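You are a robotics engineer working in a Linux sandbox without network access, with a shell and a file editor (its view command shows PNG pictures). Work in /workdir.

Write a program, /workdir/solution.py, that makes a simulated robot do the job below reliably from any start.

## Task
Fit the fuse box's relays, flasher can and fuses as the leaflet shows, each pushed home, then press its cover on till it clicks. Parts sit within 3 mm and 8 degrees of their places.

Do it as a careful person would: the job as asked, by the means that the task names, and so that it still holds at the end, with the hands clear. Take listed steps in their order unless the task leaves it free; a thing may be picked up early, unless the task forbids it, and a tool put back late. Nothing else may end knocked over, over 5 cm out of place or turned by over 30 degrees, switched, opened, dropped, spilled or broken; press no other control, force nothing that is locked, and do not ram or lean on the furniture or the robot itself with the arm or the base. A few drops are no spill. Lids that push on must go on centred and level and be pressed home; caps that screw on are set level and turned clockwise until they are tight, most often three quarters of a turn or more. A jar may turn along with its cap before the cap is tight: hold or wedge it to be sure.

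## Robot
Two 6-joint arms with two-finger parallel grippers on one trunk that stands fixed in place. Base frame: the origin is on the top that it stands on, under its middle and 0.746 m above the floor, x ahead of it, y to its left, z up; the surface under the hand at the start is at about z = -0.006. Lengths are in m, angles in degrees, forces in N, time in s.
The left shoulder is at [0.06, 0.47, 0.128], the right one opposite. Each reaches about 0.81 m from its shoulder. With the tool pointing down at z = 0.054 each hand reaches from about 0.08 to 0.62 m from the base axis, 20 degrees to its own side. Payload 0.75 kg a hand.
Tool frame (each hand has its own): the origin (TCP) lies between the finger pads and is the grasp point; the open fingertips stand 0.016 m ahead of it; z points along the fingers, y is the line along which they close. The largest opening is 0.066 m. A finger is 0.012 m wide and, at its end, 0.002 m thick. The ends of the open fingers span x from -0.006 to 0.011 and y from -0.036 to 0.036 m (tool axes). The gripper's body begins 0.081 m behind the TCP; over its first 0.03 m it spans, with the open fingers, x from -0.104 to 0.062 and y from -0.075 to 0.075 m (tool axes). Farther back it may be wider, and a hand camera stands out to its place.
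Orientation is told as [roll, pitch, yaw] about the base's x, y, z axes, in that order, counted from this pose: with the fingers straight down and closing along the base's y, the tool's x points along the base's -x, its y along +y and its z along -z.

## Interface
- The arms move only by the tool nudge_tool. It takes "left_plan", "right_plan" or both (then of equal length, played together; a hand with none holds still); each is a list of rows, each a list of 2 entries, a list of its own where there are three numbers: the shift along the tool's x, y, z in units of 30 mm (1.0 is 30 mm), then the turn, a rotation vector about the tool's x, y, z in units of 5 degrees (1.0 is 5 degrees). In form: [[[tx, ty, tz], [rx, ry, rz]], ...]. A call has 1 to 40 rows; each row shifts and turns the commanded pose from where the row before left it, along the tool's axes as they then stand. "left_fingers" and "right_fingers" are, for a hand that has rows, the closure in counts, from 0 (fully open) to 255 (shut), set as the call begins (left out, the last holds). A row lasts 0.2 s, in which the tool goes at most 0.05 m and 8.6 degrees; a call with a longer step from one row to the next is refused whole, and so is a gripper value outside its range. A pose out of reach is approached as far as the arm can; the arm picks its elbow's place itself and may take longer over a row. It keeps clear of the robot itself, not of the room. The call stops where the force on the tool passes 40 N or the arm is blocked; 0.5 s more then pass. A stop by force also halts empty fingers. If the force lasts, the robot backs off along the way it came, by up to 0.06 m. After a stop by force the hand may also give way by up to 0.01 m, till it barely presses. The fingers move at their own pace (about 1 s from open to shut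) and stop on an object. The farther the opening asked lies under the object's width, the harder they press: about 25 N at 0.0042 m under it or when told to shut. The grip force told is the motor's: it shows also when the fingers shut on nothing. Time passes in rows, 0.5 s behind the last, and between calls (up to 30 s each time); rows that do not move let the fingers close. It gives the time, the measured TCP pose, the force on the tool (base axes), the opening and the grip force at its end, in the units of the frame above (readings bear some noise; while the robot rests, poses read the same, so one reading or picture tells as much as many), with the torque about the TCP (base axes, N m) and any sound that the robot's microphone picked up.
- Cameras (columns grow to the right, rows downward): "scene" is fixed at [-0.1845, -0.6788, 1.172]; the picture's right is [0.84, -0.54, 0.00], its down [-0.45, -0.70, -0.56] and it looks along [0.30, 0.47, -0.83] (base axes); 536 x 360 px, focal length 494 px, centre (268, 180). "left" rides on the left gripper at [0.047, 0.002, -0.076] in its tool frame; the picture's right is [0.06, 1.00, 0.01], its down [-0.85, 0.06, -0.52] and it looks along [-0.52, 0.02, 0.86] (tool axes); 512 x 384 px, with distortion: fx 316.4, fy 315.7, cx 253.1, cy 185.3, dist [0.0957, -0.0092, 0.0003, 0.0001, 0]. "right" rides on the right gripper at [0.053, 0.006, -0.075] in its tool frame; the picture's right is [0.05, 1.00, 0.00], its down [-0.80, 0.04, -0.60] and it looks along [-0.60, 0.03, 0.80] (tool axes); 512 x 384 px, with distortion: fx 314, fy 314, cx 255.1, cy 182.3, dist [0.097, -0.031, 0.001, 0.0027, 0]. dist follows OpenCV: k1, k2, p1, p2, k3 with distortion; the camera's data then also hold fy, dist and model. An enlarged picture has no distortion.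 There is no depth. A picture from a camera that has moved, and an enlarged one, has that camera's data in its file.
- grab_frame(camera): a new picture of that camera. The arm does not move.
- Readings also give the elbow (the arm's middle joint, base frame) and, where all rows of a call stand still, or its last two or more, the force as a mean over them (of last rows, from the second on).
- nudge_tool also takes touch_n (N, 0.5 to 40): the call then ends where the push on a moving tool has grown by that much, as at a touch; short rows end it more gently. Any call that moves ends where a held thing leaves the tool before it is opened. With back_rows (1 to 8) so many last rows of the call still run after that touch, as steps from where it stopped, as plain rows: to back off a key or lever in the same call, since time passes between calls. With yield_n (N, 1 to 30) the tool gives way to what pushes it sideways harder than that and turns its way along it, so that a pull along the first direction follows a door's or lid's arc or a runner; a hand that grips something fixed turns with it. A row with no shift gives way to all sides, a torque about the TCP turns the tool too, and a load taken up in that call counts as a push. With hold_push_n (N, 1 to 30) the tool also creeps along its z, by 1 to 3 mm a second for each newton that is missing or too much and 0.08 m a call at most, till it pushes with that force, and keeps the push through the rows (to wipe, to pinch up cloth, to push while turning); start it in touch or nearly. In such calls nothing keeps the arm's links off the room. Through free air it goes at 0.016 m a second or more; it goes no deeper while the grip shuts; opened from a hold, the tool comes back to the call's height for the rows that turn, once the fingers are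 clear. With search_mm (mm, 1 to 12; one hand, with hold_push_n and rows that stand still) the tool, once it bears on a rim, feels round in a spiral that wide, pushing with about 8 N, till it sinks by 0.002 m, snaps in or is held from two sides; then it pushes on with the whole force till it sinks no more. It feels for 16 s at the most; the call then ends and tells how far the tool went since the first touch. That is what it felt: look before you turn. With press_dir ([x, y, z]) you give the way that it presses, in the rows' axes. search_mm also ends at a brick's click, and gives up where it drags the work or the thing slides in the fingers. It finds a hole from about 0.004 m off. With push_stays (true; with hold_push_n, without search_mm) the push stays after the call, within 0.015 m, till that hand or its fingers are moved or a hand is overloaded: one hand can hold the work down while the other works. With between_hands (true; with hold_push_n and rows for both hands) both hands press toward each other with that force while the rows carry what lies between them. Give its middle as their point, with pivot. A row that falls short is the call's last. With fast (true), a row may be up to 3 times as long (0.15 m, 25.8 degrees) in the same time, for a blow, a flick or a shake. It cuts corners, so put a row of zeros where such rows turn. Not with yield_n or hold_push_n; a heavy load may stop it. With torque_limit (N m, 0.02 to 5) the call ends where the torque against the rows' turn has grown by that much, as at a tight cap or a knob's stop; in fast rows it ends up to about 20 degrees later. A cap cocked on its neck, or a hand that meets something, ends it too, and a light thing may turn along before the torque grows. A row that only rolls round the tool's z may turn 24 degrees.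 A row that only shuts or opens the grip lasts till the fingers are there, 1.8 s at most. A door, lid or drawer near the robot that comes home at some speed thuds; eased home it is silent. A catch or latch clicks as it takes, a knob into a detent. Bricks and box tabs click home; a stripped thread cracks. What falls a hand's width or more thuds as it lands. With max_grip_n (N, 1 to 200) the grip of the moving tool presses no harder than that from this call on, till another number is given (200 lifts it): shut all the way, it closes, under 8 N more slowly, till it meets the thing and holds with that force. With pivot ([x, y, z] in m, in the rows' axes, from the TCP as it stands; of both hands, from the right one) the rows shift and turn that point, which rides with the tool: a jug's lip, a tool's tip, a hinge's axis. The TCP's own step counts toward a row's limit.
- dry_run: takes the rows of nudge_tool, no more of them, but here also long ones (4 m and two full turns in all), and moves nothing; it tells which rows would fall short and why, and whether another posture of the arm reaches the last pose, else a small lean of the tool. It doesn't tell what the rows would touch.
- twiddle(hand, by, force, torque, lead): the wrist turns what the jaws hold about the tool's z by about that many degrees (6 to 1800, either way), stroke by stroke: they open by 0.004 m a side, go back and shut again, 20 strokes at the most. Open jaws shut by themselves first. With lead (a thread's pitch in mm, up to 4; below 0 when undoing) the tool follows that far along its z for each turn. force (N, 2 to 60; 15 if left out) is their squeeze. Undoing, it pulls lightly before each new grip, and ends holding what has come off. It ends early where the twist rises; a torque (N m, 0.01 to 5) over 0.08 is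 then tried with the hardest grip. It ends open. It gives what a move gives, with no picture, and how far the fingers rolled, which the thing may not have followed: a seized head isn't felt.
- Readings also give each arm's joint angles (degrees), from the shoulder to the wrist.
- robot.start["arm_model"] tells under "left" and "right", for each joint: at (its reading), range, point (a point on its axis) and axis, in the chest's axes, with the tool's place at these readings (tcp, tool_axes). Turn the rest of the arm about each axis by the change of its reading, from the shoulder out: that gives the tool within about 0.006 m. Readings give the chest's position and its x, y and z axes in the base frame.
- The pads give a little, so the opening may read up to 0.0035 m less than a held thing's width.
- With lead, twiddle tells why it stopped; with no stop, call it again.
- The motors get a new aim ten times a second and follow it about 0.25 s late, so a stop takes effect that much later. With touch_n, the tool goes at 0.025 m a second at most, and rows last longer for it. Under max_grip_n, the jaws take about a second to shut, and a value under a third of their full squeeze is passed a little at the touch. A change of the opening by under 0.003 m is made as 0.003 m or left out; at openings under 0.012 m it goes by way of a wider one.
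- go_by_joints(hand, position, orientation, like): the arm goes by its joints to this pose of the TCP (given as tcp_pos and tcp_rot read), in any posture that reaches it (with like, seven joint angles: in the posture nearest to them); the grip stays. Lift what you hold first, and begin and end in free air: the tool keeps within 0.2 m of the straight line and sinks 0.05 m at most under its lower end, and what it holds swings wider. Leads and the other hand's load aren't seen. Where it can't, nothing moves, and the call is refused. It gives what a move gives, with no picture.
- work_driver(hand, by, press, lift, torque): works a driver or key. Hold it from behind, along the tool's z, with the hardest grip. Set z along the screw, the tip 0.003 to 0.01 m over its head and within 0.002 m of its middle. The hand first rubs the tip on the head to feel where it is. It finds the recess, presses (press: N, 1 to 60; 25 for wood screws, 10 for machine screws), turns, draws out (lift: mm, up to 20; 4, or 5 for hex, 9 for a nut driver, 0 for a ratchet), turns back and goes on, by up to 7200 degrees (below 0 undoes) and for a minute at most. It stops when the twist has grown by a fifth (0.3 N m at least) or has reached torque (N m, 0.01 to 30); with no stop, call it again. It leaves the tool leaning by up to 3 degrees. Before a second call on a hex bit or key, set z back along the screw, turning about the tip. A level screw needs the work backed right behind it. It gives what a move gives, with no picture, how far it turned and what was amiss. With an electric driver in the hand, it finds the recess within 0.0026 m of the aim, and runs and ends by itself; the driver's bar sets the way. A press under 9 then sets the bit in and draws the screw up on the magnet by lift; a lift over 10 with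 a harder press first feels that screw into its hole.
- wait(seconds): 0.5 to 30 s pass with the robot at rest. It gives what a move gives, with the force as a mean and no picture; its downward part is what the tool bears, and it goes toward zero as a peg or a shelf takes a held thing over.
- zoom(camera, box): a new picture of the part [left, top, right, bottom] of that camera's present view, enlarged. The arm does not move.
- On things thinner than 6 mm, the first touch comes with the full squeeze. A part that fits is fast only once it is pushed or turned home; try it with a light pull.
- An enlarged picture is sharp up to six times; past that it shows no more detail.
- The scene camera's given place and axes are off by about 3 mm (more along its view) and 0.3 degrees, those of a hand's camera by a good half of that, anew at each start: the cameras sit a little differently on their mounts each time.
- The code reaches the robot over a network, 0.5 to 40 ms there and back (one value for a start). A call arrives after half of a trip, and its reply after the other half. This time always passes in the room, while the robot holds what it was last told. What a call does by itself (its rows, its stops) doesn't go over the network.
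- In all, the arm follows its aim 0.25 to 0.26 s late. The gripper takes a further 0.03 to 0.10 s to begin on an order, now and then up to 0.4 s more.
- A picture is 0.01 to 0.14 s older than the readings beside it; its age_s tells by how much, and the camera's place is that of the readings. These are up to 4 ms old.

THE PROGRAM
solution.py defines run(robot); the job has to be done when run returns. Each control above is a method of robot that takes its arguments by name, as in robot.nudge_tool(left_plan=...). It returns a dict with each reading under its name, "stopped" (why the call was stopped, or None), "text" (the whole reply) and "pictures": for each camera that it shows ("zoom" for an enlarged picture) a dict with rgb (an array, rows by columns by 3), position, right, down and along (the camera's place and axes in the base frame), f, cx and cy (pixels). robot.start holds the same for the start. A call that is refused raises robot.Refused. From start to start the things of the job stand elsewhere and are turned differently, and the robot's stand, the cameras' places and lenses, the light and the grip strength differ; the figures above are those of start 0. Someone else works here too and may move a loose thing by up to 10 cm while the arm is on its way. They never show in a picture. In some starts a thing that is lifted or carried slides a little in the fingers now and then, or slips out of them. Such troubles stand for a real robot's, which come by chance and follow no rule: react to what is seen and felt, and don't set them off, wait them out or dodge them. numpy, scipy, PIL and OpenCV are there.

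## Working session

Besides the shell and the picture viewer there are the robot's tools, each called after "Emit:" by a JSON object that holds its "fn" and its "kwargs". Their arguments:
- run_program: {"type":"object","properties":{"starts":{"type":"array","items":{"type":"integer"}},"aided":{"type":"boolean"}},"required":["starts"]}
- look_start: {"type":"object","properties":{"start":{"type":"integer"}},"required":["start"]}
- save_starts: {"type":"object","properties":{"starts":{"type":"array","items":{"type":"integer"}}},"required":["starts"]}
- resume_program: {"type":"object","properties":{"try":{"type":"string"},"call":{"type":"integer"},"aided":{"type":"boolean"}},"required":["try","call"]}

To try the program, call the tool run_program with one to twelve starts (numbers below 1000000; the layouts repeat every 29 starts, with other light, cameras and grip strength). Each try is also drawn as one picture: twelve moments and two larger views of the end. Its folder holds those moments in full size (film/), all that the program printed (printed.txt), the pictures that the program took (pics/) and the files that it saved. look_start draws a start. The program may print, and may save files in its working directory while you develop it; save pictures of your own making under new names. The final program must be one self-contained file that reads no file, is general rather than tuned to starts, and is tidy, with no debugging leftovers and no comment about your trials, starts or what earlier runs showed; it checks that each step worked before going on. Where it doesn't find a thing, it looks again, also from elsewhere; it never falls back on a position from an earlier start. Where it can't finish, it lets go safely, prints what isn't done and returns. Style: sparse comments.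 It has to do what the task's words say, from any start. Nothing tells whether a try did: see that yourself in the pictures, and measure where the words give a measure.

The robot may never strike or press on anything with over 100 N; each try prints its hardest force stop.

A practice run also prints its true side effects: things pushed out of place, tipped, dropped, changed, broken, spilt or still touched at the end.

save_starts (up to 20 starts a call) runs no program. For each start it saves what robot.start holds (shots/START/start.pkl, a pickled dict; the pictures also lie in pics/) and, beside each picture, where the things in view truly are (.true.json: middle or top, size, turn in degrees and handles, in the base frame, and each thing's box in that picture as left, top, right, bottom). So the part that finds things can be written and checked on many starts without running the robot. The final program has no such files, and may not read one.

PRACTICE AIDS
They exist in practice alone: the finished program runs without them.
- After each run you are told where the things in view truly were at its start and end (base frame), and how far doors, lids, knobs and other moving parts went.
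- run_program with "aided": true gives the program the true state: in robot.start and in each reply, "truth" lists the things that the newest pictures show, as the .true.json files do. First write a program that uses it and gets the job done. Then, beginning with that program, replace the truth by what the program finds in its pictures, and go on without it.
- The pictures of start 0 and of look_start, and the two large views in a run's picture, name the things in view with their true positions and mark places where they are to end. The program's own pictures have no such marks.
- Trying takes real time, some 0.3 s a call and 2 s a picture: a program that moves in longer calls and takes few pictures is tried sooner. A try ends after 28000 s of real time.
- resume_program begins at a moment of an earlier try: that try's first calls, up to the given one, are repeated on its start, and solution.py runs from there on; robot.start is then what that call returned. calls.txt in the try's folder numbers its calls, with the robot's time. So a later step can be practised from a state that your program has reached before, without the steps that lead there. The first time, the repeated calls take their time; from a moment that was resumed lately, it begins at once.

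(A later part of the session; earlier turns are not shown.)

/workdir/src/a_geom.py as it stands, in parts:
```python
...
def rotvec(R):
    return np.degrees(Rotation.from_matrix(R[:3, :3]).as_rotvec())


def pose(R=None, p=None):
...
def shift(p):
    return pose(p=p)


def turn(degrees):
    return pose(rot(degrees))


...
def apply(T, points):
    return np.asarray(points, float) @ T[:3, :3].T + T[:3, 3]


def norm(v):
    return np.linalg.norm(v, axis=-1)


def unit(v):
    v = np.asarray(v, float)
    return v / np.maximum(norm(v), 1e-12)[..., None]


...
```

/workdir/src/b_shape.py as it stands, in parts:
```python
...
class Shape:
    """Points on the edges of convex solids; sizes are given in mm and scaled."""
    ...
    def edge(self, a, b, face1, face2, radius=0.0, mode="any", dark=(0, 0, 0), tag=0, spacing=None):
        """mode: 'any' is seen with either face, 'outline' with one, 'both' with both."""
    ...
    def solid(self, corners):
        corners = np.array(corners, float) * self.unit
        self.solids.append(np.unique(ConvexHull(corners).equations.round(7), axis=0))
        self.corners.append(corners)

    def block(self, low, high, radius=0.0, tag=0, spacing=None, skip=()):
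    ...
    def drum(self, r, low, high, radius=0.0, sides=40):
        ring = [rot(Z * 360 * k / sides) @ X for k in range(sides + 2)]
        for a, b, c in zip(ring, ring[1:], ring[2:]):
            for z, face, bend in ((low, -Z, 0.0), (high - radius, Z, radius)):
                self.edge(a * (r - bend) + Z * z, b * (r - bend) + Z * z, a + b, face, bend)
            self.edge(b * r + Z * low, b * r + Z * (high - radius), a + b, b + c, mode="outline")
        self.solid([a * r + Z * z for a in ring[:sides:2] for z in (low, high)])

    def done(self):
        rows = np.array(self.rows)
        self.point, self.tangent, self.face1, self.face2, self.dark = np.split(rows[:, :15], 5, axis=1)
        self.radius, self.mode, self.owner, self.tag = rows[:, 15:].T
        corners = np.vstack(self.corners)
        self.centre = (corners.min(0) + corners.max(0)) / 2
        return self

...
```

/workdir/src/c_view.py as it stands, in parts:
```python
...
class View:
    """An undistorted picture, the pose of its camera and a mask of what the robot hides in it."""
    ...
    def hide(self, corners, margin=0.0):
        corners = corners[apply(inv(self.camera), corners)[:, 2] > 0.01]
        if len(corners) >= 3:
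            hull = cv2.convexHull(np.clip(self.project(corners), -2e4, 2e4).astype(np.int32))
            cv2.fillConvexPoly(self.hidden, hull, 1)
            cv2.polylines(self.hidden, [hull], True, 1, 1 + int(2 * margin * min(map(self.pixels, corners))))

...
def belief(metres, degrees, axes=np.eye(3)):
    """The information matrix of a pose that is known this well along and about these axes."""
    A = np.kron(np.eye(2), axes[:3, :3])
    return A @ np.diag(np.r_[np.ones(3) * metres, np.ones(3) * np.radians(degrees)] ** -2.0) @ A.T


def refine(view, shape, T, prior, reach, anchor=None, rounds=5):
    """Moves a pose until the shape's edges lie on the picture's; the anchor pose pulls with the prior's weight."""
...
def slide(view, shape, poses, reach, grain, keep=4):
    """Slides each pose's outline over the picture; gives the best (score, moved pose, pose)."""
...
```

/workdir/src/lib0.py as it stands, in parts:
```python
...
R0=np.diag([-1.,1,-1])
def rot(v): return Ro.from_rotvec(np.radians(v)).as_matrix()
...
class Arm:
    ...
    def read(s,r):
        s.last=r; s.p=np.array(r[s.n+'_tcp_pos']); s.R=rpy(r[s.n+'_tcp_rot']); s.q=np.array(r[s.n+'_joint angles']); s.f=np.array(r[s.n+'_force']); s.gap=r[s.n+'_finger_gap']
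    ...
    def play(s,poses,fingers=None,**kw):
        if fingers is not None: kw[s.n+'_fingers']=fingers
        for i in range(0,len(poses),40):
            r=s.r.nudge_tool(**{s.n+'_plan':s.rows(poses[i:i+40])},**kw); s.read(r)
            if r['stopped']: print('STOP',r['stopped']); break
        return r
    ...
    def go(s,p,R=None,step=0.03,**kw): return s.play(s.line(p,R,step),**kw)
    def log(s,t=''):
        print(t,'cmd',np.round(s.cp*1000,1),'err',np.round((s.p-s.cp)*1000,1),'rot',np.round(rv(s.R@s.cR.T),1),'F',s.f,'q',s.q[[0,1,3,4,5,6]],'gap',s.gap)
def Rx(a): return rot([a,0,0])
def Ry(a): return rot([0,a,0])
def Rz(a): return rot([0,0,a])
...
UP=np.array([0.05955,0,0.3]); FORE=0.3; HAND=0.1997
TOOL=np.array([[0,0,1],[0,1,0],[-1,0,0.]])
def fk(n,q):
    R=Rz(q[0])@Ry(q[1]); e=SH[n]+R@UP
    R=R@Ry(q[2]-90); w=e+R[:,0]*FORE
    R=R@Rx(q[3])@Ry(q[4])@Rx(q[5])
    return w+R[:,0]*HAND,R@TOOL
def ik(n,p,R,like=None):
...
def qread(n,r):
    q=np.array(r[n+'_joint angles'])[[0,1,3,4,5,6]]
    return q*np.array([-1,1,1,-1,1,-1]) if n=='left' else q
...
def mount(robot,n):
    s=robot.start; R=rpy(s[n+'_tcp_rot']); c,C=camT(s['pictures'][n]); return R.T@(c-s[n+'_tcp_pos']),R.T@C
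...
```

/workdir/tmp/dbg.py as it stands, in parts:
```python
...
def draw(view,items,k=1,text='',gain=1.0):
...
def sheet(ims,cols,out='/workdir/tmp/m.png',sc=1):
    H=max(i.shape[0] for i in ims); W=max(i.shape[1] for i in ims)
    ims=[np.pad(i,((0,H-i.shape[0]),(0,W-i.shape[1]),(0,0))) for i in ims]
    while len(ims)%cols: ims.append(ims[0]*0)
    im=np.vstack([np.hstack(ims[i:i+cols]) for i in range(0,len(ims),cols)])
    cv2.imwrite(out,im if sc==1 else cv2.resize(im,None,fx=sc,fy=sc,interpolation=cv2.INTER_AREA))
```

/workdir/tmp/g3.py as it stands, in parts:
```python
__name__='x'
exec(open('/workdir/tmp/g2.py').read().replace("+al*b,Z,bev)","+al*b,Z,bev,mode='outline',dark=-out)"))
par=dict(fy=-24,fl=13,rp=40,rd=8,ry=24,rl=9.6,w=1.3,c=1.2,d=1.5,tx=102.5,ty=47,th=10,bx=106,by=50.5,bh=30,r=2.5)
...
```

```bash
cd /workdir; cat >> src/lib0.py <<'E'
def jgo(A,p,R,**kw):
    qa=ik(A.n,A.cp,A.cR); qb=ik(A.n,np.array(p),R); n=int(max(1,np.ceil(np.abs(qb-qa).sum()/7)))
    return A.play([fk(A.n,qa+(qb-qa)*k/n) for k in range(1,n+1)],**kw)
def full(robot,A,box=[0,0,512,384]):
    return dict(robot.zoom(camera=A.n,box=box)['pictures']['zoom'],p=A.p,R=A.R,q=qread(A.n,A.last),gap=A.gap,n=A.n,cp=A.cp,cR=A.cR,F=A.f,M=A.last[A.n+'_wrist_torque'])
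E
cat > src/e5.py <<'E'
def run(robot):
    L=Arm(robot,'left'); Rr=Arm(robot,'right'); pics=[]; rng=np.random.default_rng(1); fing=[]
    X=np.array([0.25,-0.016,0.024])
    for A,O,sg in ((Rr,L,-1),(L,Rr,1)):
        jgo(O,[0.25,-sg*0.35,0.25],R0); jgo(A,[0.25,sg*0.1,0.2],R0); c,C=mount(robot,A.n); k=0
        while k<26:
            R=rot([rng.uniform(-30,30)-sg*10,rng.uniform(-30,30),0])@Rz(rng.uniform(-130,130)-sg*65)@R0
            ray=C@np.array([rng.uniform(-.2,.2),-0.33,1]); ray/=np.linalg.norm(ray); p=X+[0,rng.uniform(-.04,.04),0]-R@(c+ray*rng.uniform(0.16,0.36)); q=ik(A.n,p,R)
            if q is None or q[2]<25 or not 20<q[4]<122 or abs(q[5])>165 or p[2]<0.12 or (p-0.15*R[:,2])[0]<0.17 or p[0]>0.38: continue
            k+=1; q0=qread(A.n,A.last); jgo(A,p,R); pics.append(dict(full(robot,A),q0=q0,kind='big'))
        jgo(A,[0.27,sg*0.03,0.12],R0); q=ik(A.n,A.cp,A.cR)
        for j in range(6):
            for d in (3,-3):
                A.play([fk(A.n,q+np.eye(6)[j]*d*a) for a in (1,1,0.5,0)]); pics.append(dict(full(robot,A),kind='lash',j=j,d=d))
    s=np.sqrt(.5)
    RL=np.c_[[0,-s,s],[-1,0,0],[0,-s,-s]]; RR=np.c_[[-1,0,0],[0,s,s],[0,s,-s]]
    if np.linalg.det(RL)<0: RL[:,1]*=-1
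    H=np.array([0.25,0,0.16])
    jgo(L,H-0.06*RL[:,2],RL); jgo(Rr,H-0.08*RR[:,2],RR); L.go(H-0.012*RL[:,2],fingers=150)
    for d in (0.07,0.05,0.035,0.025,0.018):
        r=Rr.go(H-d*RR[:,2],fingers=170,step=0.01); Rr.log(str(d)); L.read(r); fing.append((full(robot,Rr),full(robot,L)))
    print(robot.dry_run(right_plan=[[[0,0,0.1],[0,0,0]]]*10)['text'])
    robot.zoom(camera='scene',box=[180,100,330,200])
    Rr.go(H-0.1*RR[:,2])
    for f in (0,128,255):
        for A in (L,Rr): A.play([(A.cp,A.cR)]*5,fingers=f); pics.append(dict(full(robot,A),kind='fing'))
    pickle.dump((pics,fing),open('e5.pkl','wb'))
E
cat src/lib0.py src/e5.py > solution.py
```

```text
(no output)
```

Emit:
{"fn": "run_program", "kwargs": {"starts": [9,38,67]}}

```text
start 9: the program ran to its end; ended at 400 s after 197 calls; force stops 0; side effects: none; picture: runs/010_start9/film.png
truly, at the start (base frame, m): fuse box middle [0.25, -0.016, 0.01], turned -82.0 degrees; red fuse middle [0.055, 0.093, -0.001], turned 22.0 degrees; yellow fuse middle [0.386, 0.181, -0.001], turned 119.0 degrees; yellow fuse middle [0.451, -0.003, -0.001], turned -148.0 degrees; green fuse middle [0.16, -0.044, -0.001], turned -46.0 degrees; blue fuse middle [0.161, -0.147, -0.001], turned 119.0 degrees; orange fuse middle [0.144, 0.087, -0.001], turned -36.0 degrees; green fuse middle [0.442, 0.089, -0.001], turned -1.0 degrees; yellow fuse middle [0.385, 0.233, -0.001], turned 63.0 degrees; orange fuse middle [0.384, 0.295, -0.001], turned 73.0 degrees; black relay middle [0.379, -0.27, 0.009], turned -47.0 degrees; white relay middle [0.284, -0.336, 0.009], turned 166.0 degrees; black relay middle [0.478, -0.091, 0.009], turned -123.0 degrees; flasher can middle [0.204, -0.294, 0.009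], turned -34.0 degrees; black relay middle [0.138, -0.241, 0.009], turned -46.0 degrees; fuse box cover middle [0.363, 0.014, 0.025], turned -81.0 degrees
truly, at the end (base frame, m): fuse box middle [0.25, -0.016, 0.01], turned -82.0 degrees; red fuse middle [0.055, 0.093, -0.001], turned 22.0 degrees; yellow fuse middle [0.386, 0.181, -0.001], turned 119.0 degrees; yellow fuse middle [0.451, -0.003, -0.001], turned -148.0 degrees; green fuse middle [0.16, -0.044, -0.001], turned -46.0 degrees; blue fuse middle [0.161, -0.147, -0.001], turned 119.0 degrees; orange fuse middle [0.144, 0.087, -0.001], turned -36.0 degrees; green fuse middle [0.442, 0.089, -0.001], turned -1.0 degrees; yellow fuse middle [0.385, 0.233, -0.001], turned 63.0 degrees; orange fuse middle [0.384, 0.295, -0.001], turned 73.0 degrees; black relay middle [0.379, -0.27, 0.009], turned -47.0 degrees; white relay middle [0.284, -0.336, 0.009], turned 166.0 degrees; black relay middle [0.478, -0.091, 0.009], turned -123.0 degrees; flasher can middle [0.204, -0.294, 0.009], turned -34.0 degrees; black relay middle [0.138, -0.241, 0.009], turned -46.0 degrees; fuse box cover middle [0.363, 0.014, 0.025], turned -81.0 degrees
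0.07 cmd [250.  -49.5 209.5] err [ 0.1 -2.9  1. ] rot [-0.2 -0.1 -0.2] F [-2.2 -2.8  0.2] q [ 55.6  -2.6 107.7  36.6  41.7  35.1] gap 0.0224
0.05 cmd [250.  -35.4 195.4] err [-0.3 -2.8  1. ] rot [-0.3 -0.1 -0.2] F [-2.3 -2.9  0.3] q [ 57.    0.3 107.1  37.2  39.1  34.7] gap 0.0224
0.035 cmd [250.  -24.7 184.7] err [-0.6 -3.3  1.8] rot [-0.3  0.  -0.2] F [-1.3 -4.  -0.8] q [ 57.9   2.4 106.5  37.9  37.4  34.3] gap 0.0224
0.025 cmd [250.  -17.7 177.7] err [ 0.3 -3.6  1.3] rot [-0.3  0.  -0.2] F [-1.3 -3.9 -0.7] q [ 58.4   3.9 106.   38.4  36.3  33.9] gap 0.0224
0.018 cmd [250.  -12.7 172.7] err [ 0.3 -3.8  0.6] rot [-0.3  0.  -0.2] F [-2.3 -4.4 -0.9] q [ 58.8   5.  105.7  38.8  35.4  33.5] gap 0.0224
every row is in reach

start 38: the program ran to its end; ended at 424 s after 202 calls; force stops 0; side effects: none; picture: runs/010_start38/film.png
truly, at the start (base frame, m): fuse box middle [0.25, -0.016, 0.01], turned -82.0 degrees; red fuse middle [0.055, 0.093, -0.001], turned 22.0 degrees; yellow fuse middle [0.386, 0.181, -0.001], turned 119.0 degrees; yellow fuse middle [0.451, -0.003, -0.001], turned -148.0 degrees; green fuse middle [0.16, -0.044, -0.001], turned -46.0 degrees; blue fuse middle [0.161, -0.147, -0.001], turned 119.0 degrees; orange fuse middle [0.144, 0.087, -0.001], turned -36.0 degrees; green fuse middle [0.442, 0.089, -0.001], turned -1.0 degrees; yellow fuse middle [0.385, 0.233, -0.001], turned 63.0 degrees; orange fuse middle [0.384, 0.295, -0.001], turned 73.0 degrees; black relay middle [0.379, -0.27, 0.009], turned -47.0 degrees; white relay middle [0.284, -0.336, 0.009], turned 166.0 degrees; black relay middle [0.478, -0.091, 0.009], turned -123.0 degrees; flasher can middle [0.204, -0.294, 0.009], turned -34.0 degrees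; black relay middle [0.138, -0.241, 0.009], turned -46.0 degrees; fuse box cover middle [0.363, 0.014, 0.025], turned -81.0 degrees
truly, at the end (base frame, m): fuse box middle [0.25, -0.016, 0.01], turned -82.0 degrees; red fuse middle [0.055, 0.093, -0.001], turned 22.0 degrees; yellow fuse middle [0.386, 0.181, -0.001], turned 119.0 degrees; yellow fuse middle [0.451, -0.003, -0.001], turned -148.0 degrees; green fuse middle [0.16, -0.044, -0.001], turned -46.0 degrees; blue fuse middle [0.161, -0.147, -0.001], turned 119.0 degrees; orange fuse middle [0.144, 0.087, -0.001], turned -36.0 degrees; green fuse middle [0.442, 0.089, -0.001], turned -1.0 degrees; yellow fuse middle [0.385, 0.233, -0.001], turned 63.0 degrees; orange fuse middle [0.384, 0.295, -0.001], turned 73.0 degrees; black relay middle [0.379, -0.27, 0.009], turned -47.0 degrees; white relay middle [0.284, -0.336, 0.009], turned 166.0 degrees; black relay middle [0.478, -0.091, 0.009], turned -123.0 degrees; flasher can middle [0.204, -0.294, 0.009], turned -34.0 degrees; black relay middle [0.138, -0.241, 0.009], turned -46.0 degrees; fuse box cover middle [0.363, 0.014, 0.025], turned -81.0 degrees
0.07 cmd [250.  -49.5 209.5] err [-1.6 -3.3  0.3] rot [-0.3 -0.1 -0.2] F [-2.  -3.5 -0.3] q [ 55.9  -2.7 107.9  36.3  41.5  35.5] gap 0.0216
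0.05 cmd [250.  -35.4 195.4] err [-0.4 -3.1  0.2] rot [-0.5 -0.2 -0.2] F [-1.4 -3.7 -0.5] q [ 57.    0.3 107.1  36.9  39.   34.9] gap 0.0216
0.035 cmd [250.  -24.7 184.7] err [-0.1 -3.2  0.9] rot [-0.5 -0.2 -0.2] F [-2.1 -4.6  0.5] q [ 58.    2.5 106.5  37.5  37.3  34.5] gap 0.0216
0.025 cmd [250.  -17.7 177.7] err [-0.2 -3.   1. ] rot [-0.4 -0.1 -0.2] F [-1.7 -4.3  0.9] q [ 58.5   4.  105.9  37.9  36.2  34.3] gap 0.0216
0.018 cmd [250.  -12.7 172.7] err [-1.1 -2.6  0.7] rot [-0.5 -0.1 -0.2] F [-2.4 -3.5 -0.6] q [ 59.1   5.1 105.6  38.2  35.3  34.2] gap 0.0216
every row is in reach

start 67: the program ran to its end; ended at 383 s after 196 calls; force stops 0; side effects: none; picture: runs/010_start67/film.png
truly, at the start (base frame, m): fuse box middle [0.25, -0.016, 0.01], turned -82.0 degrees; red fuse middle [0.055, 0.094, -0.001], turned 22.0 degrees; yellow fuse middle [0.386, 0.181, -0.001], turned 119.0 degrees; yellow fuse middle [0.451, -0.003, -0.001], turned -148.0 degrees; green fuse middle [0.16, -0.044, -0.001], turned -46.0 degrees; blue fuse middle [0.161, -0.147, -0.001], turned 119.0 degrees; orange fuse middle [0.144, 0.087, -0.001], turned -36.0 degrees; green fuse middle [0.442, 0.089, -0.001], turned -1.0 degrees; yellow fuse middle [0.385, 0.233, -0.001], turned 63.0 degrees; orange fuse middle [0.384, 0.295, -0.001], turned 73.0 degrees; black relay middle [0.379, -0.27, 0.009], turned -47.0 degrees; white relay middle [0.284, -0.336, 0.009], turned 166.0 degrees; black relay middle [0.478, -0.091, 0.009], turned -123.0 degrees; flasher can middle [0.204, -0.294, 0.009], turned -34.0 degrees; black relay middle [0.138, -0.241, 0.009], turned -46.0 degrees; fuse box cover middle [0.363, 0.014, 0.025], turned -81.0 degrees
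truly, at the end (base frame, m): 
0.07 cmd [250.  -49.5 209.5] err [ 0.  -4.7  0. ] rot [-0.3 -0.1 -0.2] F [-1.7 -3.1 -1.5] q [ 55.5  -2.8 108.   36.6  41.6  35. ] gap 0.0223
0.05 cmd [250.  -35.4 195.4] err [ 0.6 -4.4 -1.6] rot [-0.4  0.  -0.2] F [-1.  -3.2 -0.3] q [ 56.7   0.3 107.5  37.6  39.   34.2] gap 0.0223
0.035 cmd [250.  -24.7 184.7] err [ 0.  -4.2  0.1] rot [-0.4 -0.1 -0.1] F [-2.4 -3.6 -0.6] q [ 57.8   2.4 106.7  38.   37.3  34. ] gap 0.0223
0.025 cmd [250.  -17.7 177.7] err [ 0.4 -4.4 -0.2] rot [-0.4  0.  -0.2] F [-1.9 -3.5  0.2] q [ 58.3   3.9 106.3  38.5  36.1  33.7] gap 0.0223
0.018 cmd [250.  -12.7 172.7] err [ 0.8 -4.2 -1.4] rot [-0.4 -0.1 -0.1] F [-1.2 -3.1 -0.2] q [ 58.7   5.2 105.9  38.9  35.3  33.2] gap 0.0223
every row is in reach
```

```bash
cd /workdir; cat > tmp/h1.py <<'E'
for f in ('src/a_geom','src/b_shape','src/c_view','tmp/dbg'): exec(open(f'/workdir/{f}.py').read())
ims=[]
for s in (9,38):
    pics,fing=pickle.load(open(f'/workdir/runs/010_start{s}/e5.pkl','rb'))
    z=[f for f in sorted(glob.glob(f'/workdir/runs/010_start{s}/pics/*zoom.png')) if cv2.imread(f).shape[0]==360]
    ims+=[fing[1][0]['rgb'][...,::-1],fing[-1][1]['rgb'][...,::-1],cv2.imread(z[0])]
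sheet(ims,3)
E
python3 tmp/h1.py
```

```text
(no output)
```

View /workdir/tmp/m.png

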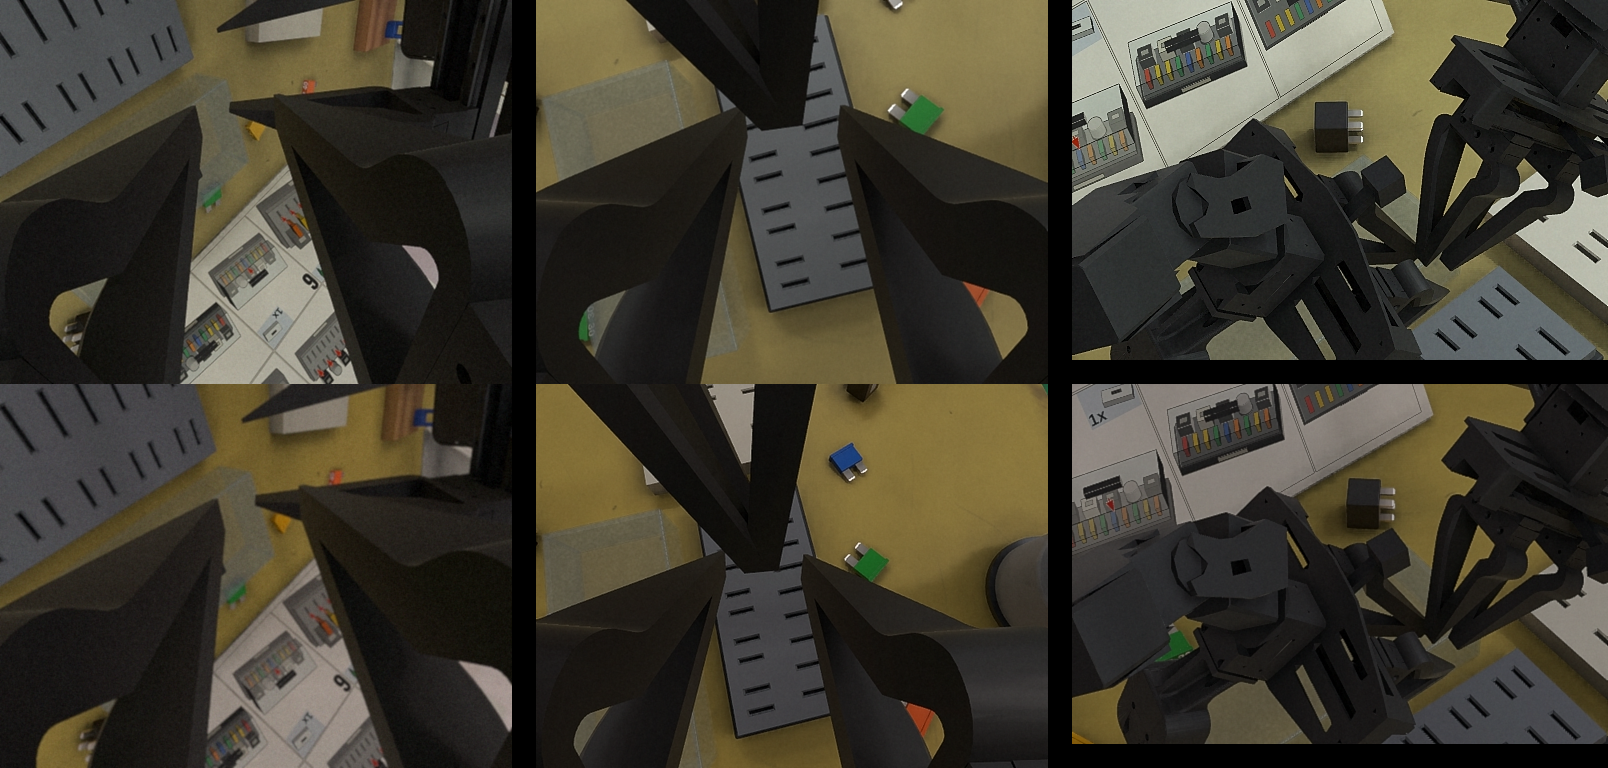

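```bash
cd /workdir; cat >> src/b_shape.py <<'E'
BLADE = 11.0
HEIGHT = {"fuse": 22.0, "relay": 25.0, "can": 30.0}
SEATS = [(40.0 * (k - 2), 24.5) for k in range(5)] + [(21.0 * (k - 4), -24.0) for k in range(9)]
BOX_HEIGHT = 30.0
BODY, BLADES, LABEL, FIRST_SEAT = 0, 1, 2, 10


def part_shape(kind, scale):
    shape = Shape(scale, 1.6)
    if kind == "fuse":
        shape.block((-3.4, -14, 0), (3.4, 14, 19.6), 0.6, skip=[(2, 1)])
        shape.block((-4.5, -14.6, 18.9), (4.5, 14.6, 22), 0.6)
        blades = [(0, y, 4.1) for y in (-8.25, 8.25)]
    else:
        blades = [(x, y, 3.2) for x in (-8, 8) for y in (-6, 6)]
    if kind == "relay":
        for s in (-1, 1):
            shape.edge((7.5 * s, -5.1, 25.1), (7.5 * s, 5.1, 25.1), Z, Z, tag=LABEL)
            shape.edge((-7.5, 5.1 * s, 25.1), (7.5, 5.1 * s, 25.1), Z, Z, tag=LABEL)
        shape.block((-14, -14, 0), (14, 14, 25), 1.0)
    if kind == "can":
        shape.drum(14.8, 0, 3)
        shape.drum(14, 3, 30, 1.9)
    for x, y, w in blades:
        shape.block((x - 1, y - w, 1.5 - BLADE), (x + 1, y + w, 0), tag=BLADES, skip=[(2, 0)])
        for s in (-1, 1):
            shape.edge((x + 0.3 * s, y - w + 0.8, -BLADE), (x + 0.3 * s, y + w - 0.8, -BLADE),
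                       -Z, X * s - 0.45 * Z, mode="outline", tag=BLADES)
    return shape.done()


def box_shape(scale, fitted, spacing=4.0):
    """The fuse box about the middle of its deck; fitted gives the kind of part in each filled seat."""
    shape = Shape(scale, spacing)
    for seat, (x, y) in enumerate(SEATS):
        length = 9.9 if seat < 5 else 13.0
        for dx in () if seat in fitted else (-8, 8) if seat < 5 else (0,):
            middle = np.array([x + dx, y, 0])
            for out, along in ((X * 1.15, Y * length), (-X * 1.15, Y * length),
                               (Y * length, X * 1.15), (-Y * length, X * 1.15)):
                bevel, low, high = Z - unit(out), middle + out - Z * 1.15, middle + out + unit(out) * 1.2
                marks = dict(dark=-unit(out), tag=FIRST_SEAT + seat)
                shape.edge(low - along, low + along, bevel, bevel, **marks)
                shape.edge(high - along, high + along, Z, bevel, mode="outline", **marks)
    shape.block((-102, -46.3, -10), (102, 46.3, 0))
    shape.block((-107.1, -51.2, -30.2), (107.1, 51.2, -10), 2.5, spacing=2 * spacing)
    for seat, kind in fitted.items():
        x, y = SEATS[seat]
        a, b = (5.5, 15.5) if kind == "fuse" else (15, 15)
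        shape.solid([(x + i, y + j, z) for i in (-a, a) for j in (-b, b) for z in (0, HEIGHT[kind] + 1)])
    return shape.done()


E
cat > tmp/c1.py <<'E'
for f in ('src/lib0','src/a_geom','src/b_shape','src/c_view','tmp/dbg'): exec(open(f'/workdir/{f}.py').read())
sh=box_shape(0.943,{}); T0=pose(rot(Z*-82),[0.25,-0.016,0.024]); out={}
for s in (9,38,67):
    pics,fing=pickle.load(open(f'/workdir/runs/010_start{s}/e5.pkl','rb')); D=[]
    for p in pics:
        if p['kind']=='fing': continue
        v=View(p,pose(Rotation.from_matrix(np.c_[p['right'],p['down'],p['along']]).as_matrix(),p['position'])); H=pose(p['R'],p['p'])
        for sg in (-1,1):
            v.hide(apply(H,np.array([(x,sg*(y+p['gap']*500),z) for z,xs,ys in ((16,(-4,9),(0,2)),(-45,(-25,30),(5,28))) for x in xs for y in ys])*MM),0.003)
        c=slide(v,sh,[shift(Z*h)@T0@turn(Z*a) for a in range(-9,10,2) for h in (-0.015,0,0.015)],0.04,0.002)
        f=max([refine(v,sh,T,belief(0.03,6),0.005) for _,T,_ in c],key=lambda f:f.score); f=refine(v,sh,f.T,belief(0.03,6),0.001)
        D.append(dict({k:x for k,x in p.items() if k!='rgb'},C=v.camera,B=f.T,score=f.score,info=f.information))
    out[s]=D; print(s,np.array([d['score'] for d in D]))
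pickle.dump(out,open('/workdir/tmp/c1.pkl','wb'))
E
time python3 tmp/c1.py
cat > tmp/c2.py <<'E'
for f in ('src/lib0','src/a_geom','tmp/dbg'): exec(open(f'/workdir/{f}.py').read())
from scipy.optimize import least_squares
out=pickle.load(open('/workdir/tmp/c1.pkl','rb')); T0=pose(rot(Z*-82),[0.25,-0.016,0.024])
for s,D in out.items():
  for n in ('right','left'):
    E=[d for d in D if d['n']==n and d['kind']=='lash']
    for a,b in zip(E[::2],E[1::2]):
        dq=[]
        for d in (a,b):
            T=T0@inv(d['B'])@pose(d['R'],d['p']); dq.append(ik(n,T[:3,3],T[:3,:3])-ik(n,d['p'],d['R']))
        if s==9 or a['j']==0: print(s,n,a['j'],'true-read',dq[0],'diff',dq[0]-dq[1],'readdiff',ik(n,a['p'],a['R'])-ik(n,b['p'],b['R']))
E
python3 tmp/c2.py
```

```text
9 [0.96 0.82 0.94 0.92 0.69 0.9  0.74 0.86 0.89 0.88 0.87 0.83 0.85 0.92 0.86 0.83 0.86 0.92 0.94 0.75 0.82 0.91 0.93 0.88 0.85 0.9  0.9  0.9  0.88 0.91 0.91 0.91 0.91 0.91 0.91 0.91 0.91 0.91 0.88
 0.91 0.82 0.92 0.92 0.7  0.93 0.79 0.79 0.92 0.91 0.82 0.83 0.72 0.79 0.79 0.9  0.75 0.88 0.91 0.88 0.81 0.83 0.75 0.73 0.77 0.93 0.93 0.91 0.92 0.92 0.93 0.93 0.92 0.92 0.92 0.92 0.92]
38 [0.93 0.77 0.94 0.69 0.87 0.77 0.93 0.93 0.68 0.81 0.87 0.8  0.83 0.86 0.81 0.91 0.79 0.9  0.89 0.84 0.88 0.91 0.69 0.83 0.82 0.91 0.9  0.89 0.9  0.9  0.91 0.9  0.91 0.91 0.9  0.9  0.9  0.9  0.85
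 0.95 0.91 0.88 0.91 0.94 0.79 0.87 0.77 0.93 0.79 0.86 0.9  0.81 0.85 0.9  0.85 0.95 0.88 0.73 0.82 0.82 0.83 0.91 0.91 0.84 0.95 0.95 0.95 0.94 0.95 0.95 0.95 0.95 0.95 0.95 0.95 0.95]
67 [0.93 0.93 0.72 0.86 0.78 0.75 0.93 0.95 0.75 0.83 0.88 0.82 0.86 0.82 0.92 0.83 0.92 0.83 0.89 0.89 0.92 0.71 0.87 0.92 0.87 0.83 0.91 0.91 0.91 0.91 0.91 0.91 0.91 0.9  0.92 0.91 0.91 0.91 0.86
 0.89 0.85 0.88 0.92 0.75 0.67 0.84 0.73 0.78 0.77 0.76 0.79 0.87 0.85 0.81 0.92 0.8  0.7  0.84 0.8  0.8  0.79 0.85 0.76 0.79 0.91 0.92 0.92 0.91 0.92 0.91 0.92 0.92 0.91 0.91 0.92 0.91]
9 right 0 true-read [ 0.35 -0.97  0.93 -1.26 -0.09  0.61] diff [-0.21  0.25 -0.44  0.38  0.4  -0.29] readdiff [ 0.05 -0.13  0.05  0.04 -0.   -0.16]
9 right 1 true-read [ 0.25 -1.    1.1  -1.19 -0.27  0.55] diff [-0.29  0.24 -0.3   0.35  0.17 -0.3 ] readdiff [-0.09  1.99 -0.2   0.04  0.01 -0.19]
9 right 2 true-read [ 0.19 -0.85  0.87 -1.01  0.06  0.42] diff [-0.42  0.46 -0.52  0.7   0.68 -0.51] readdiff [-0.01 -0.23  0.99  0.01 -0.31 -0.01]
9 right 3 true-read [ 0.32 -1.04  1.07 -1.13 -0.17  0.59] diff [-0.3   0.18 -0.32  0.57  0.33 -0.36] readdiff [-0.03 -0.   -0.01  0.45  0.01  0.01]
9 right 4 true-read [ 0.34 -0.91  0.85 -1.21 -0.    0.61] diff [-0.09  0.19 -0.35  0.19  0.4  -0.1 ] readdiff [-0.02  0.06 -0.06 -0.02  0.99 -0.02]
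9 right 5 true-read [ 0.46 -1.15  1.24 -1.44 -0.34  0.77] diff [ 0.11 -0.17  0.26 -0.13 -0.2   0.15] readdiff [ 0.   -0.07 -0.17 -0.09  0.2   0.51]
9 left 0 true-read [-1.24  0.27 -0.19  3.4  -0.16  4.46] diff [ 0.01 -0.01  0.08  0.08 -0.07 -0.09] readdiff [-0.01 -0.18  0.    0.   -0.05 -0.11]
9 left 1 true-read [-0.99  0.27 -0.21  2.92 -0.1   4.87] diff [ 0.32  0.02  0.03 -0.48 -0.09  0.43] readdiff [ 0.14  1.64  0.05 -0.04  0.1   0.14]
9 left 2 true-read [-1.06  0.38 -0.43  3.04  0.11  4.76] diff [ 0.04 -0.07  0.35 -0.09 -0.14  0.05] readdiff [-0.04 -0.03  0.63  0.07  0.25 -0.05]
9 left 3 true-read [-1.32  0.25 -0.2   3.53 -0.1   4.41] diff [-0.32 -0.2   0.33  0.71 -0.25 -0.42] readdiff [-0.03 -0.01 -0.03  0.54  0.01  0.08]
9 left 4 true-read [-1.13  0.33 -0.36  3.16  0.03  4.66] diff [ 0.04  0.02 -0.02 -0.04  0.1  -0.  ] readdiff [ 0.01 -0.01 -0.    0.03  0.77  0.01]
9 left 5 true-read [-1.13  0.35 -0.39  3.09  0.03  4.74] diff [ 0.15  0.12 -0.18 -0.29  0.12  0.27] readdiff [-0.   -0.    0.01  0.   -0.01  0.6 ]
38 right 0 true-read [-0.19 -0.9   1.25 -0.28 -0.66 -0.18] diff [ 0.07 -0.12  0.16 -0.11 -0.12  0.09] readdiff [-0.15  0.03 -0.02  0.13 -0.06 -0.27]
38 left 0 true-read [-0.71  0.39 -0.41  2.14  0.16  5.31] diff [ 0.11  0.03 -0.07 -0.19  0.07  0.15] readdiff [-0.26 -0.02  0.06  0.14 -0.21 -0.19]
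67 right 0 true-read [ 0.   -0.31  0.22 -0.54  0.44  0.08] diff [ 0.03 -0.04  0.05 -0.05 -0.07  0.  ] readdiff [ 0.04  0.03 -0.41  0.04  0.07  0.04]
67 left 0 true-read [-0.96  0.37 -0.57  2.56  0.33  4.6 ] diff [-0.07  0.02 -0.04  0.12 -0.01 -0.12] readdiff [ 0.1   0.   -0.23 -0.09  0.28  0.11]
real	1m13.486s
user	1m11.869s
sys	0m1.109s
```

```bash
cd /workdir; cat > tmp/c3.py <<'E'
for f in ('src/lib0','src/a_geom','tmp/dbg'): exec(open(f'/workdir/{f}.py').read())
from scipy.optimize import least_squares
out=pickle.load(open('/workdir/tmp/c1.pkl','rb')); T0=pose(rot(Z*-82),[0.25,-0.016,0.024])
def energy(q):
    R=Ry(q[1]); e=R@UP; R=R@Ry(q[2]-90); w=e+R[:,0]*FORE; R=R@Rx(q[3])@Ry(q[4])@Rx(q[5])@TOOL
    return 9.81*(0.8*0.7*e[2]+0.75*(0.45*e[2]+0.55*w[2])+0.75*(w+R@[-0.008,0,0.09])[2])
def grav(q): return np.array([(energy(q-d)-energy(q+d))/np.radians(0.2) for d in np.eye(6)*0.1])
for s,D in out.items():
    for d in D:
        d['qq']=ik(d['n'],d['p'],d['R']); d['g']=grav(d['qq']); d['rel']=inv(pose(d['R'],d['p']))@d['B']; d['e']=ik(d['n'],d['cp'],d['cR'])-d['qq']
        d['dir']=np.sign(d['qq']-d['q0']) if 'q0' in d else np.sign(d['e']); d['c']=apply(inv(pose(d['R'],d['p'])),d['C'][:3,3])
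    D=[d for d in D if d['kind']=='big']
    for name,use in (('off',[0]),('off+g',[0,1]),('+sg',[0,1,2]),('+dir',[0,1,2,3]),('+gain',[0,1,2,3,4])):
        K=len(use)*6+6
        def res(x,raw=False):
            B=shift(x[:3]*MM)@T0@turn(x[3:6]); r=[]
            for d in D:
                a=x[7:7+K] if d['n']=='right' else x[7+K:]
                F=np.array([np.ones(6),d['g'],np.tanh(d['g']/0.03),d['dir'],(d['qq']-[60*np.sign(d['qq'][0]),10,80,0,80,0])/100])[use]
                p,R=fk(d['n'],d['qq']+(a[6:].reshape(-1,6)*F).sum(0)); rel=d['rel'].copy(); rel[:3,3]=d['c']+(rel[:3,3]-d['c'])*(1+x[6]/100)
                T=pose(R,p)@pose(rot(a[3:6]),a[:3]*MM)@rel
                r.append(np.r_[(T[:3,3]-B[:3,3])*1000,rotvec(T@inv(B))])
            r=np.array(r)
            if raw: return r
            pr=np.r_[[1]*3,0.02,0.02,0.5,2,np.tile(np.r_[[2]*3,[0.3]*3,[4]*6,[2]*(K-12)],2)]
            return np.r_[(r/[1,1,1,.3,.3,.3]).ravel(),x/pr]
        x=least_squares(res,np.zeros(7+2*K),max_nfev=4,loss='soft_l1').x
        print(s,name,res(x,1).std(0),x[:7])
        if name=='+dir': print(np.hstack([x[7:7+K].reshape(-1,6),x[7+K:].reshape(-1,6)]))
E
time python3 tmp/c3.py
```

```text
9 off [1.66 1.34 0.81 0.56 0.81 1.17] [-0.1   0.12 -0.07 -0.01 -0.    0.4   0.02]
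9 off+g [2.65 2.24 1.98 0.68 1.22 1.88] [-0.04  0.1  -0.03 -0.02 -0.02  0.27  0.02]
9 +sg [3.15 2.01 1.72 0.69 1.12 1.81] [-0.03  0.1  -0.03 -0.02 -0.02  0.25  0.03]
9 +dir [2.85 2.06 1.95 0.69 1.18 1.89] [-0.03  0.08 -0.04 -0.02 -0.02  0.23 -0.01]
[[-0.07 -0.13 -0.05  0.21  0.02 -0.03 -0.03 -0.07  0.03 -0.02  0.03  0.72]
 [-0.08 -0.13  0.01 -0.17  0.41 -0.03 -0.49  0.1  -0.    0.91  0.09  0.75]
 [ 0.    0.04 -0.07  0.02 -0.01  0.    0.    0.02 -0.05  0.12 -0.02 -0.01]
 [-0.   -0.13  0.01  0.06  0.    0.   -0.    0.1  -0.    0.48 -0.07 -0.15]
 [-0.08  0.09  0.02 -0.1  -0.02 -0.06 -0.1  -0.05  0.04  0.    0.04 -0.01]]
9 +gain [2.82 2.01 1.93 0.68 1.18 1.89] [-0.03  0.08 -0.04 -0.02 -0.02  0.23 -0.01]
38 off [1.23 1.19 0.62 0.55 0.78 1.18] [-0.12  0.07  0.   -0.01 -0.01  0.49  0.19]
38 off+g [1.25 1.09 0.77 0.56 0.74 1.14] [-0.11  0.08  0.01 -0.01 -0.01  0.49  0.19]
38 +sg [1.94 1.11 0.84 0.58 0.67 1.06] [-0.1   0.07  0.01 -0.02 -0.01  0.49  0.2 ]
38 +dir [1.61 1.37 2.91 0.57 0.94 1.31] [-0.09  0.05  0.   -0.01 -0.    0.45  0.16]
[[-0.13 -0.13 -0.01  0.01  0.04 -0.14 -0.09 -0.01  0.06 -0.3  -0.03  1.25]
 [-0.04 -0.03  0.02 -0.18  0.56 -0.15 -0.57  0.15 -0.02  1.48  0.08  1.29]
 [ 0.   -0.01 -0.04 -0.01 -0.   -0.   -0.    0.07 -0.04  0.11  0.01 -0.01]
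 [ 0.   -0.03  0.02  0.04 -0.02 -0.01 -0.    0.15 -0.02  0.37 -0.02 -0.16]
 [-0.08 -0.06 -0.08 -0.07 -0.02 -0.01 -0.05 -0.33  0.16  0.15 -0.05  0.13]]
38 +gain [1.58 1.43 3.06 0.57 0.94 1.33] [-0.09  0.04  0.   -0.01 -0.    0.44  0.15]
67 off [1.03 1.18 0.63 0.43 0.82 1.07] [-0.12  0.06 -0.01 -0.01 -0.01  0.46  0.04]
67 off+g [1.14 1.05 0.98 0.47 0.81 1.06] [-0.11  0.09 -0.01 -0.   -0.01  0.46  0.08]
67 +sg [1.65 1.37 1.23 0.51 0.78 1.02] [-0.1   0.07 -0.01 -0.01 -0.01  0.45  0.13]
67 +dir [1.25 1.2  1.1  0.44 0.85 1.09] [-0.11  0.07 -0.01 -0.01 -0.01  0.43  0.09]
[[-0.09 -0.15 -0.02  0.27  0.13 -0.13 -0.01 -0.05  0.05 -0.24  0.02  1.26]
 [-0.05 -0.02  0.02 -0.26  0.64 -0.14 -0.6   0.16 -0.03  1.62 -0.    1.3 ]
 [ 0.   -0.03 -0.    0.05 -0.02 -0.    0.   -0.   -0.02  0.11  0.04 -0.01]
 [-0.   -0.02  0.02  0.07 -0.06  0.   -0.    0.16 -0.03  0.29  0.03 -0.23]
 [-0.09 -0.03 -0.05 -0.04 -0.04 -0.08 -0.12 -0.14 -0.02 -0.07 -0.03 -0.07]]
67 +gain [1.23 1.32 1.14 0.44 0.86 1.11] [-0.11  0.06 -0.01 -0.01 -0.01  0.42  0.07]
real	0m21.713s
user	0m26.422s
sys	0m0.058s
```

```bash
cd /workdir; python3 - <<'E'
s=open('tmp/c3.py').read()
s=s.replace("x=least_squares(res,np.zeros(7+2*K),max_nfev=4,loss='soft_l1').x","""x=np.zeros(7+2*K)
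        for it in range(3):
            r=res(x); J=np.array([(res(x+e*1e-3)-r)/1e-3 for e in np.eye(len(x))]).T; x=x-np.linalg.lstsq(J,r,rcond=None)[0]""").replace("if name=='+dir'","if name in('+dir','off+g')")
open('tmp/c3.py','w').write(s)
E
python3 tmp/c3.py
```

```text
9 off [0.47 0.59 0.53 0.27 0.35 0.16] [-1.76  0.63 -0.71  0.01 -0.01  0.01  0.05]
9 off+g [0.55 0.54 0.49 0.26 0.33 0.16] [-1.2  -0.01 -1.2   0.01 -0.01 -0.05  0.01]
[[-1.47 -2.1  -0.06 -0.01  0.19  0.   -1.64  0.72 -0.7  -0.07  0.22  0.03]
 [ 0.08  0.01 -0.11 -0.22  0.95  0.23 -0.93  0.89 -0.4   2.33  0.15  4.97]
 [ 0.   -0.01 -0.09  0.68  0.28  0.63 -0.   -0.04 -0.04 -0.37 -0.08  0.09]]
9 +sg [0.56 0.5  0.51 0.25 0.33 0.16] [-1.15  0.01 -1.16  0.01 -0.01 -0.04  0.01]
9 +dir [0.47 0.47 0.47 0.24 0.32 0.16] [-1.    0.27 -1.1   0.01 -0.01 -0.03 -0.06]
[[-1.41 -2.16 -0.46 -0.01  0.2   0.   -1.65  0.72 -0.7  -0.06  0.23  0.03]
 [ 0.06  0.17 -0.11 -0.23  0.94  0.19 -0.9   0.67 -0.29  2.33  0.13  4.97]
 [ 0.   -0.03 -0.1   0.26 -0.29 -0.09 -0.   -0.03 -0.04 -0.66 -0.17  0.04]
 [-0.    0.04 -0.03 -0.02  0.06  0.17 -0.    0.17 -0.07  0.08  0.02  0.03]
 [-0.1   0.   -0.03 -0.16 -0.05 -0.1  -0.02 -0.03 -0.02 -0.01 -0.01 -0.01]]
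9 +gain [0.44 0.46 0.45 0.24 0.32 0.15] [-0.79  0.43 -1.07  0.01 -0.01 -0.01 -0.26]
38 off [0.45 0.45 0.54 0.32 0.42 0.11] [-1.66  0.62 -0.21  0.01 -0.02 -0.08 -0.33]
38 off+g [0.46 0.37 0.52 0.31 0.41 0.11] [-0.91  0.53 -0.71  0.01 -0.02 -0.09 -0.4 ]
[[-1.89 -1.24  3.51 -0.2   0.3   0.   -0.77  0.73  0.17  0.12  0.39  0.03]
 [ 0.06  0.01 -0.05 -0.14  0.87  0.24 -0.84  0.66 -1.09  2.22  0.15  5.27]
 [-0.   -0.02 -0.11  0.51  0.45  0.66 -0.   -0.01  0.2  -0.24 -0.24  0.42]]
38 +sg [0.54 0.39 0.53 0.3  0.39 0.11] [-0.95  0.52 -0.66  0.01 -0.02 -0.07 -0.42]
38 +dir [0.51 0.38 0.51 0.29 0.39 0.12] [-0.69  0.56 -0.6   0.01 -0.01 -0.08 -0.42]
[[-1.8  -1.28  3.49 -0.2   0.32  0.   -0.74  0.67  0.15  0.14  0.38  0.03]
 [ 0.03  0.08 -0.13 -0.14  0.93  0.21 -0.82  0.53 -0.93  2.26  0.19  5.28]
 [-0.   -0.03 -0.1   0.12 -0.01 -0.17  0.   -0.01  0.21 -0.75 -0.25  0.01]
 [ 0.    0.02 -0.03  0.06  0.05  0.15  0.    0.13 -0.23  0.12  0.01  0.13]
 [-0.04  0.03  0.01 -0.07 -0.04 -0.05 -0.02 -0.01 -0.01 -0.04 -0.03 -0.03]]
38 +gain [0.5  0.36 0.51 0.29 0.39 0.11] [-0.33  0.45 -0.43  0.   -0.01 -0.1  -0.49]
67 off [0.47 0.54 0.61 0.24 0.5  0.14] [-1.55  0.75  0.08  0.01 -0.02 -0.1   0.01]
67 off+g [0.49 0.43 0.53 0.23 0.49 0.14] [-0.77  0.18 -0.51  0.01 -0.01 -0.16 -0.12]
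[[-1.35 -1.01  2.39  0.06  0.29  0.    0.02  0.76 -0.83  0.02  0.12  0.03]
 [ 0.01  0.08 -0.47 -0.19  1.03  0.3  -0.83  0.89 -0.62  2.25  0.15  4.96]
 [-0.   -0.02 -0.01  0.73  0.32  0.46  0.   -0.04  0.02 -0.47 -0.12  0.01]]
67 +sg [0.56 0.43 0.56 0.22 0.47 0.14] [-0.87  0.2  -0.42  0.01 -0.01 -0.13 -0.11]
67 +dir [0.51 0.4  0.55 0.21 0.47 0.12] [-0.65  0.18 -0.4   0.01 -0.01 -0.16 -0.1 ]
[[-1.22 -1.    2.29  0.07  0.3   0.    0.02  0.75 -0.82  0.03  0.09  0.03]
 [-0.02  0.07 -0.29 -0.17  1.05  0.26 -0.82  0.72 -0.66  2.27  0.24  4.94]
 [ 0.   -0.02 -0.05  0.56  0.08 -0.15 -0.   -0.04  0.05 -0.88 -0.39 -0.02]
 [-0.    0.02 -0.07  0.04  0.02  0.12  0.    0.18 -0.16  0.13  0.04  0.06]
 [-0.04  0.02  0.01 -0.03 -0.06 -0.08 -0.03  0.    0.01 -0.05 -0.04 -0.05]]
67 +gain [0.48 0.39 0.53 0.22 0.46 0.12] [-0.28  0.56 -0.46  0.   -0.01 -0.14  0.13]
```

```bash
cd /workdir; cat > tmp/f1.py <<'E'
__name__='x'
exec(open('/workdir/src/lib0.py').read()); exec(open('/workdir/tmp/g2.py').read())
pics,fing=pickle.load(open(f'/workdir/runs/010_start9/e5.pkl','rb'))
OFF={'right':([-1.47,-2.1,-0.06,0,0.19,0],[0.08,0.04,0.2,-0.22,0.95,0.23]),'left':([-1.64,0.72,-0.7,-0.07,0.22,0.03],[-0.93,1.05,-0.28,2.33,0.15,4.97])}
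def hand(p):
    a,R=fk(p['n'],ik(p['n'],p['p'],p['R'])+OFF[p['n']][1]); return pose(R,a)
def view(p):
    C=pose(Rotation.from_matrix(np.c_[p['right'],p['down'],p['along']]).as_matrix(),p['position']); m=np.array(OFF[p['n']][0])
    return View(p,hand(p)@pose(rot(m[3:]),m[:3]*MM)@inv(pose(p['R'],p['p']))@C)
def fingers(p,gap):
    s=Shape(1,2)
    for sg in (-1,1):
        c=np.array([[(x,sg*(gap*500+y),z) for x,y in ((a,i),(b,i),(b,o),(a,o))] for z,a,b,i,o in ((p['zt'],p['x0'],p['x1'],p['y0'],p['y1']),(-25,p['X0'],p['X1'],p['Y0'],p['Y1']))])
        mid=c.mean((0,1)); N=[unit(np.cross(c[0,(k+1)%4]-c[0,k],c[1,k]-c[0,k])) for k in range(4)]; N=[n*np.sign(n@(c[0,k]-mid)) for k,n in enumerate(N)]
        for k in range(4):
            s.edge(c[0,k],c[1,k],N[k-1],N[k],mode='outline'); s.edge(c[0,k],c[0,(k+1)%4],Z,N[k],mode='outline',spacing=0.8)
        s.solid(c.reshape(-1,3))
    return s.done()
par=dict(zt=16,x0=-3.5,x1=8.5,y0=0,y1=2,X0=-16,X1=21,Y0=4,Y1=18)
ims=[]
for a,b in ((fing[0][0],fing[0][1]),(fing[3][1],fing[3][0])):
    v=view(a); ims.append(draw(v,[(fingers(par,a['gap']),hand(a)),(fingers(par,b['gap']),hand(b))],k=3,gain=2)[:700,300:1300])
for a in [p for p in pics if p['kind']=='fing'][1::4]:
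    ims.append(draw(view(a),[(fingers(par,a['gap']),hand(a))],k=3,gain=2)[100:800,300:1300])
sheet(ims,2,sc=0.75)
E
python3 tmp/f1.py
```

```text
(no output)
```

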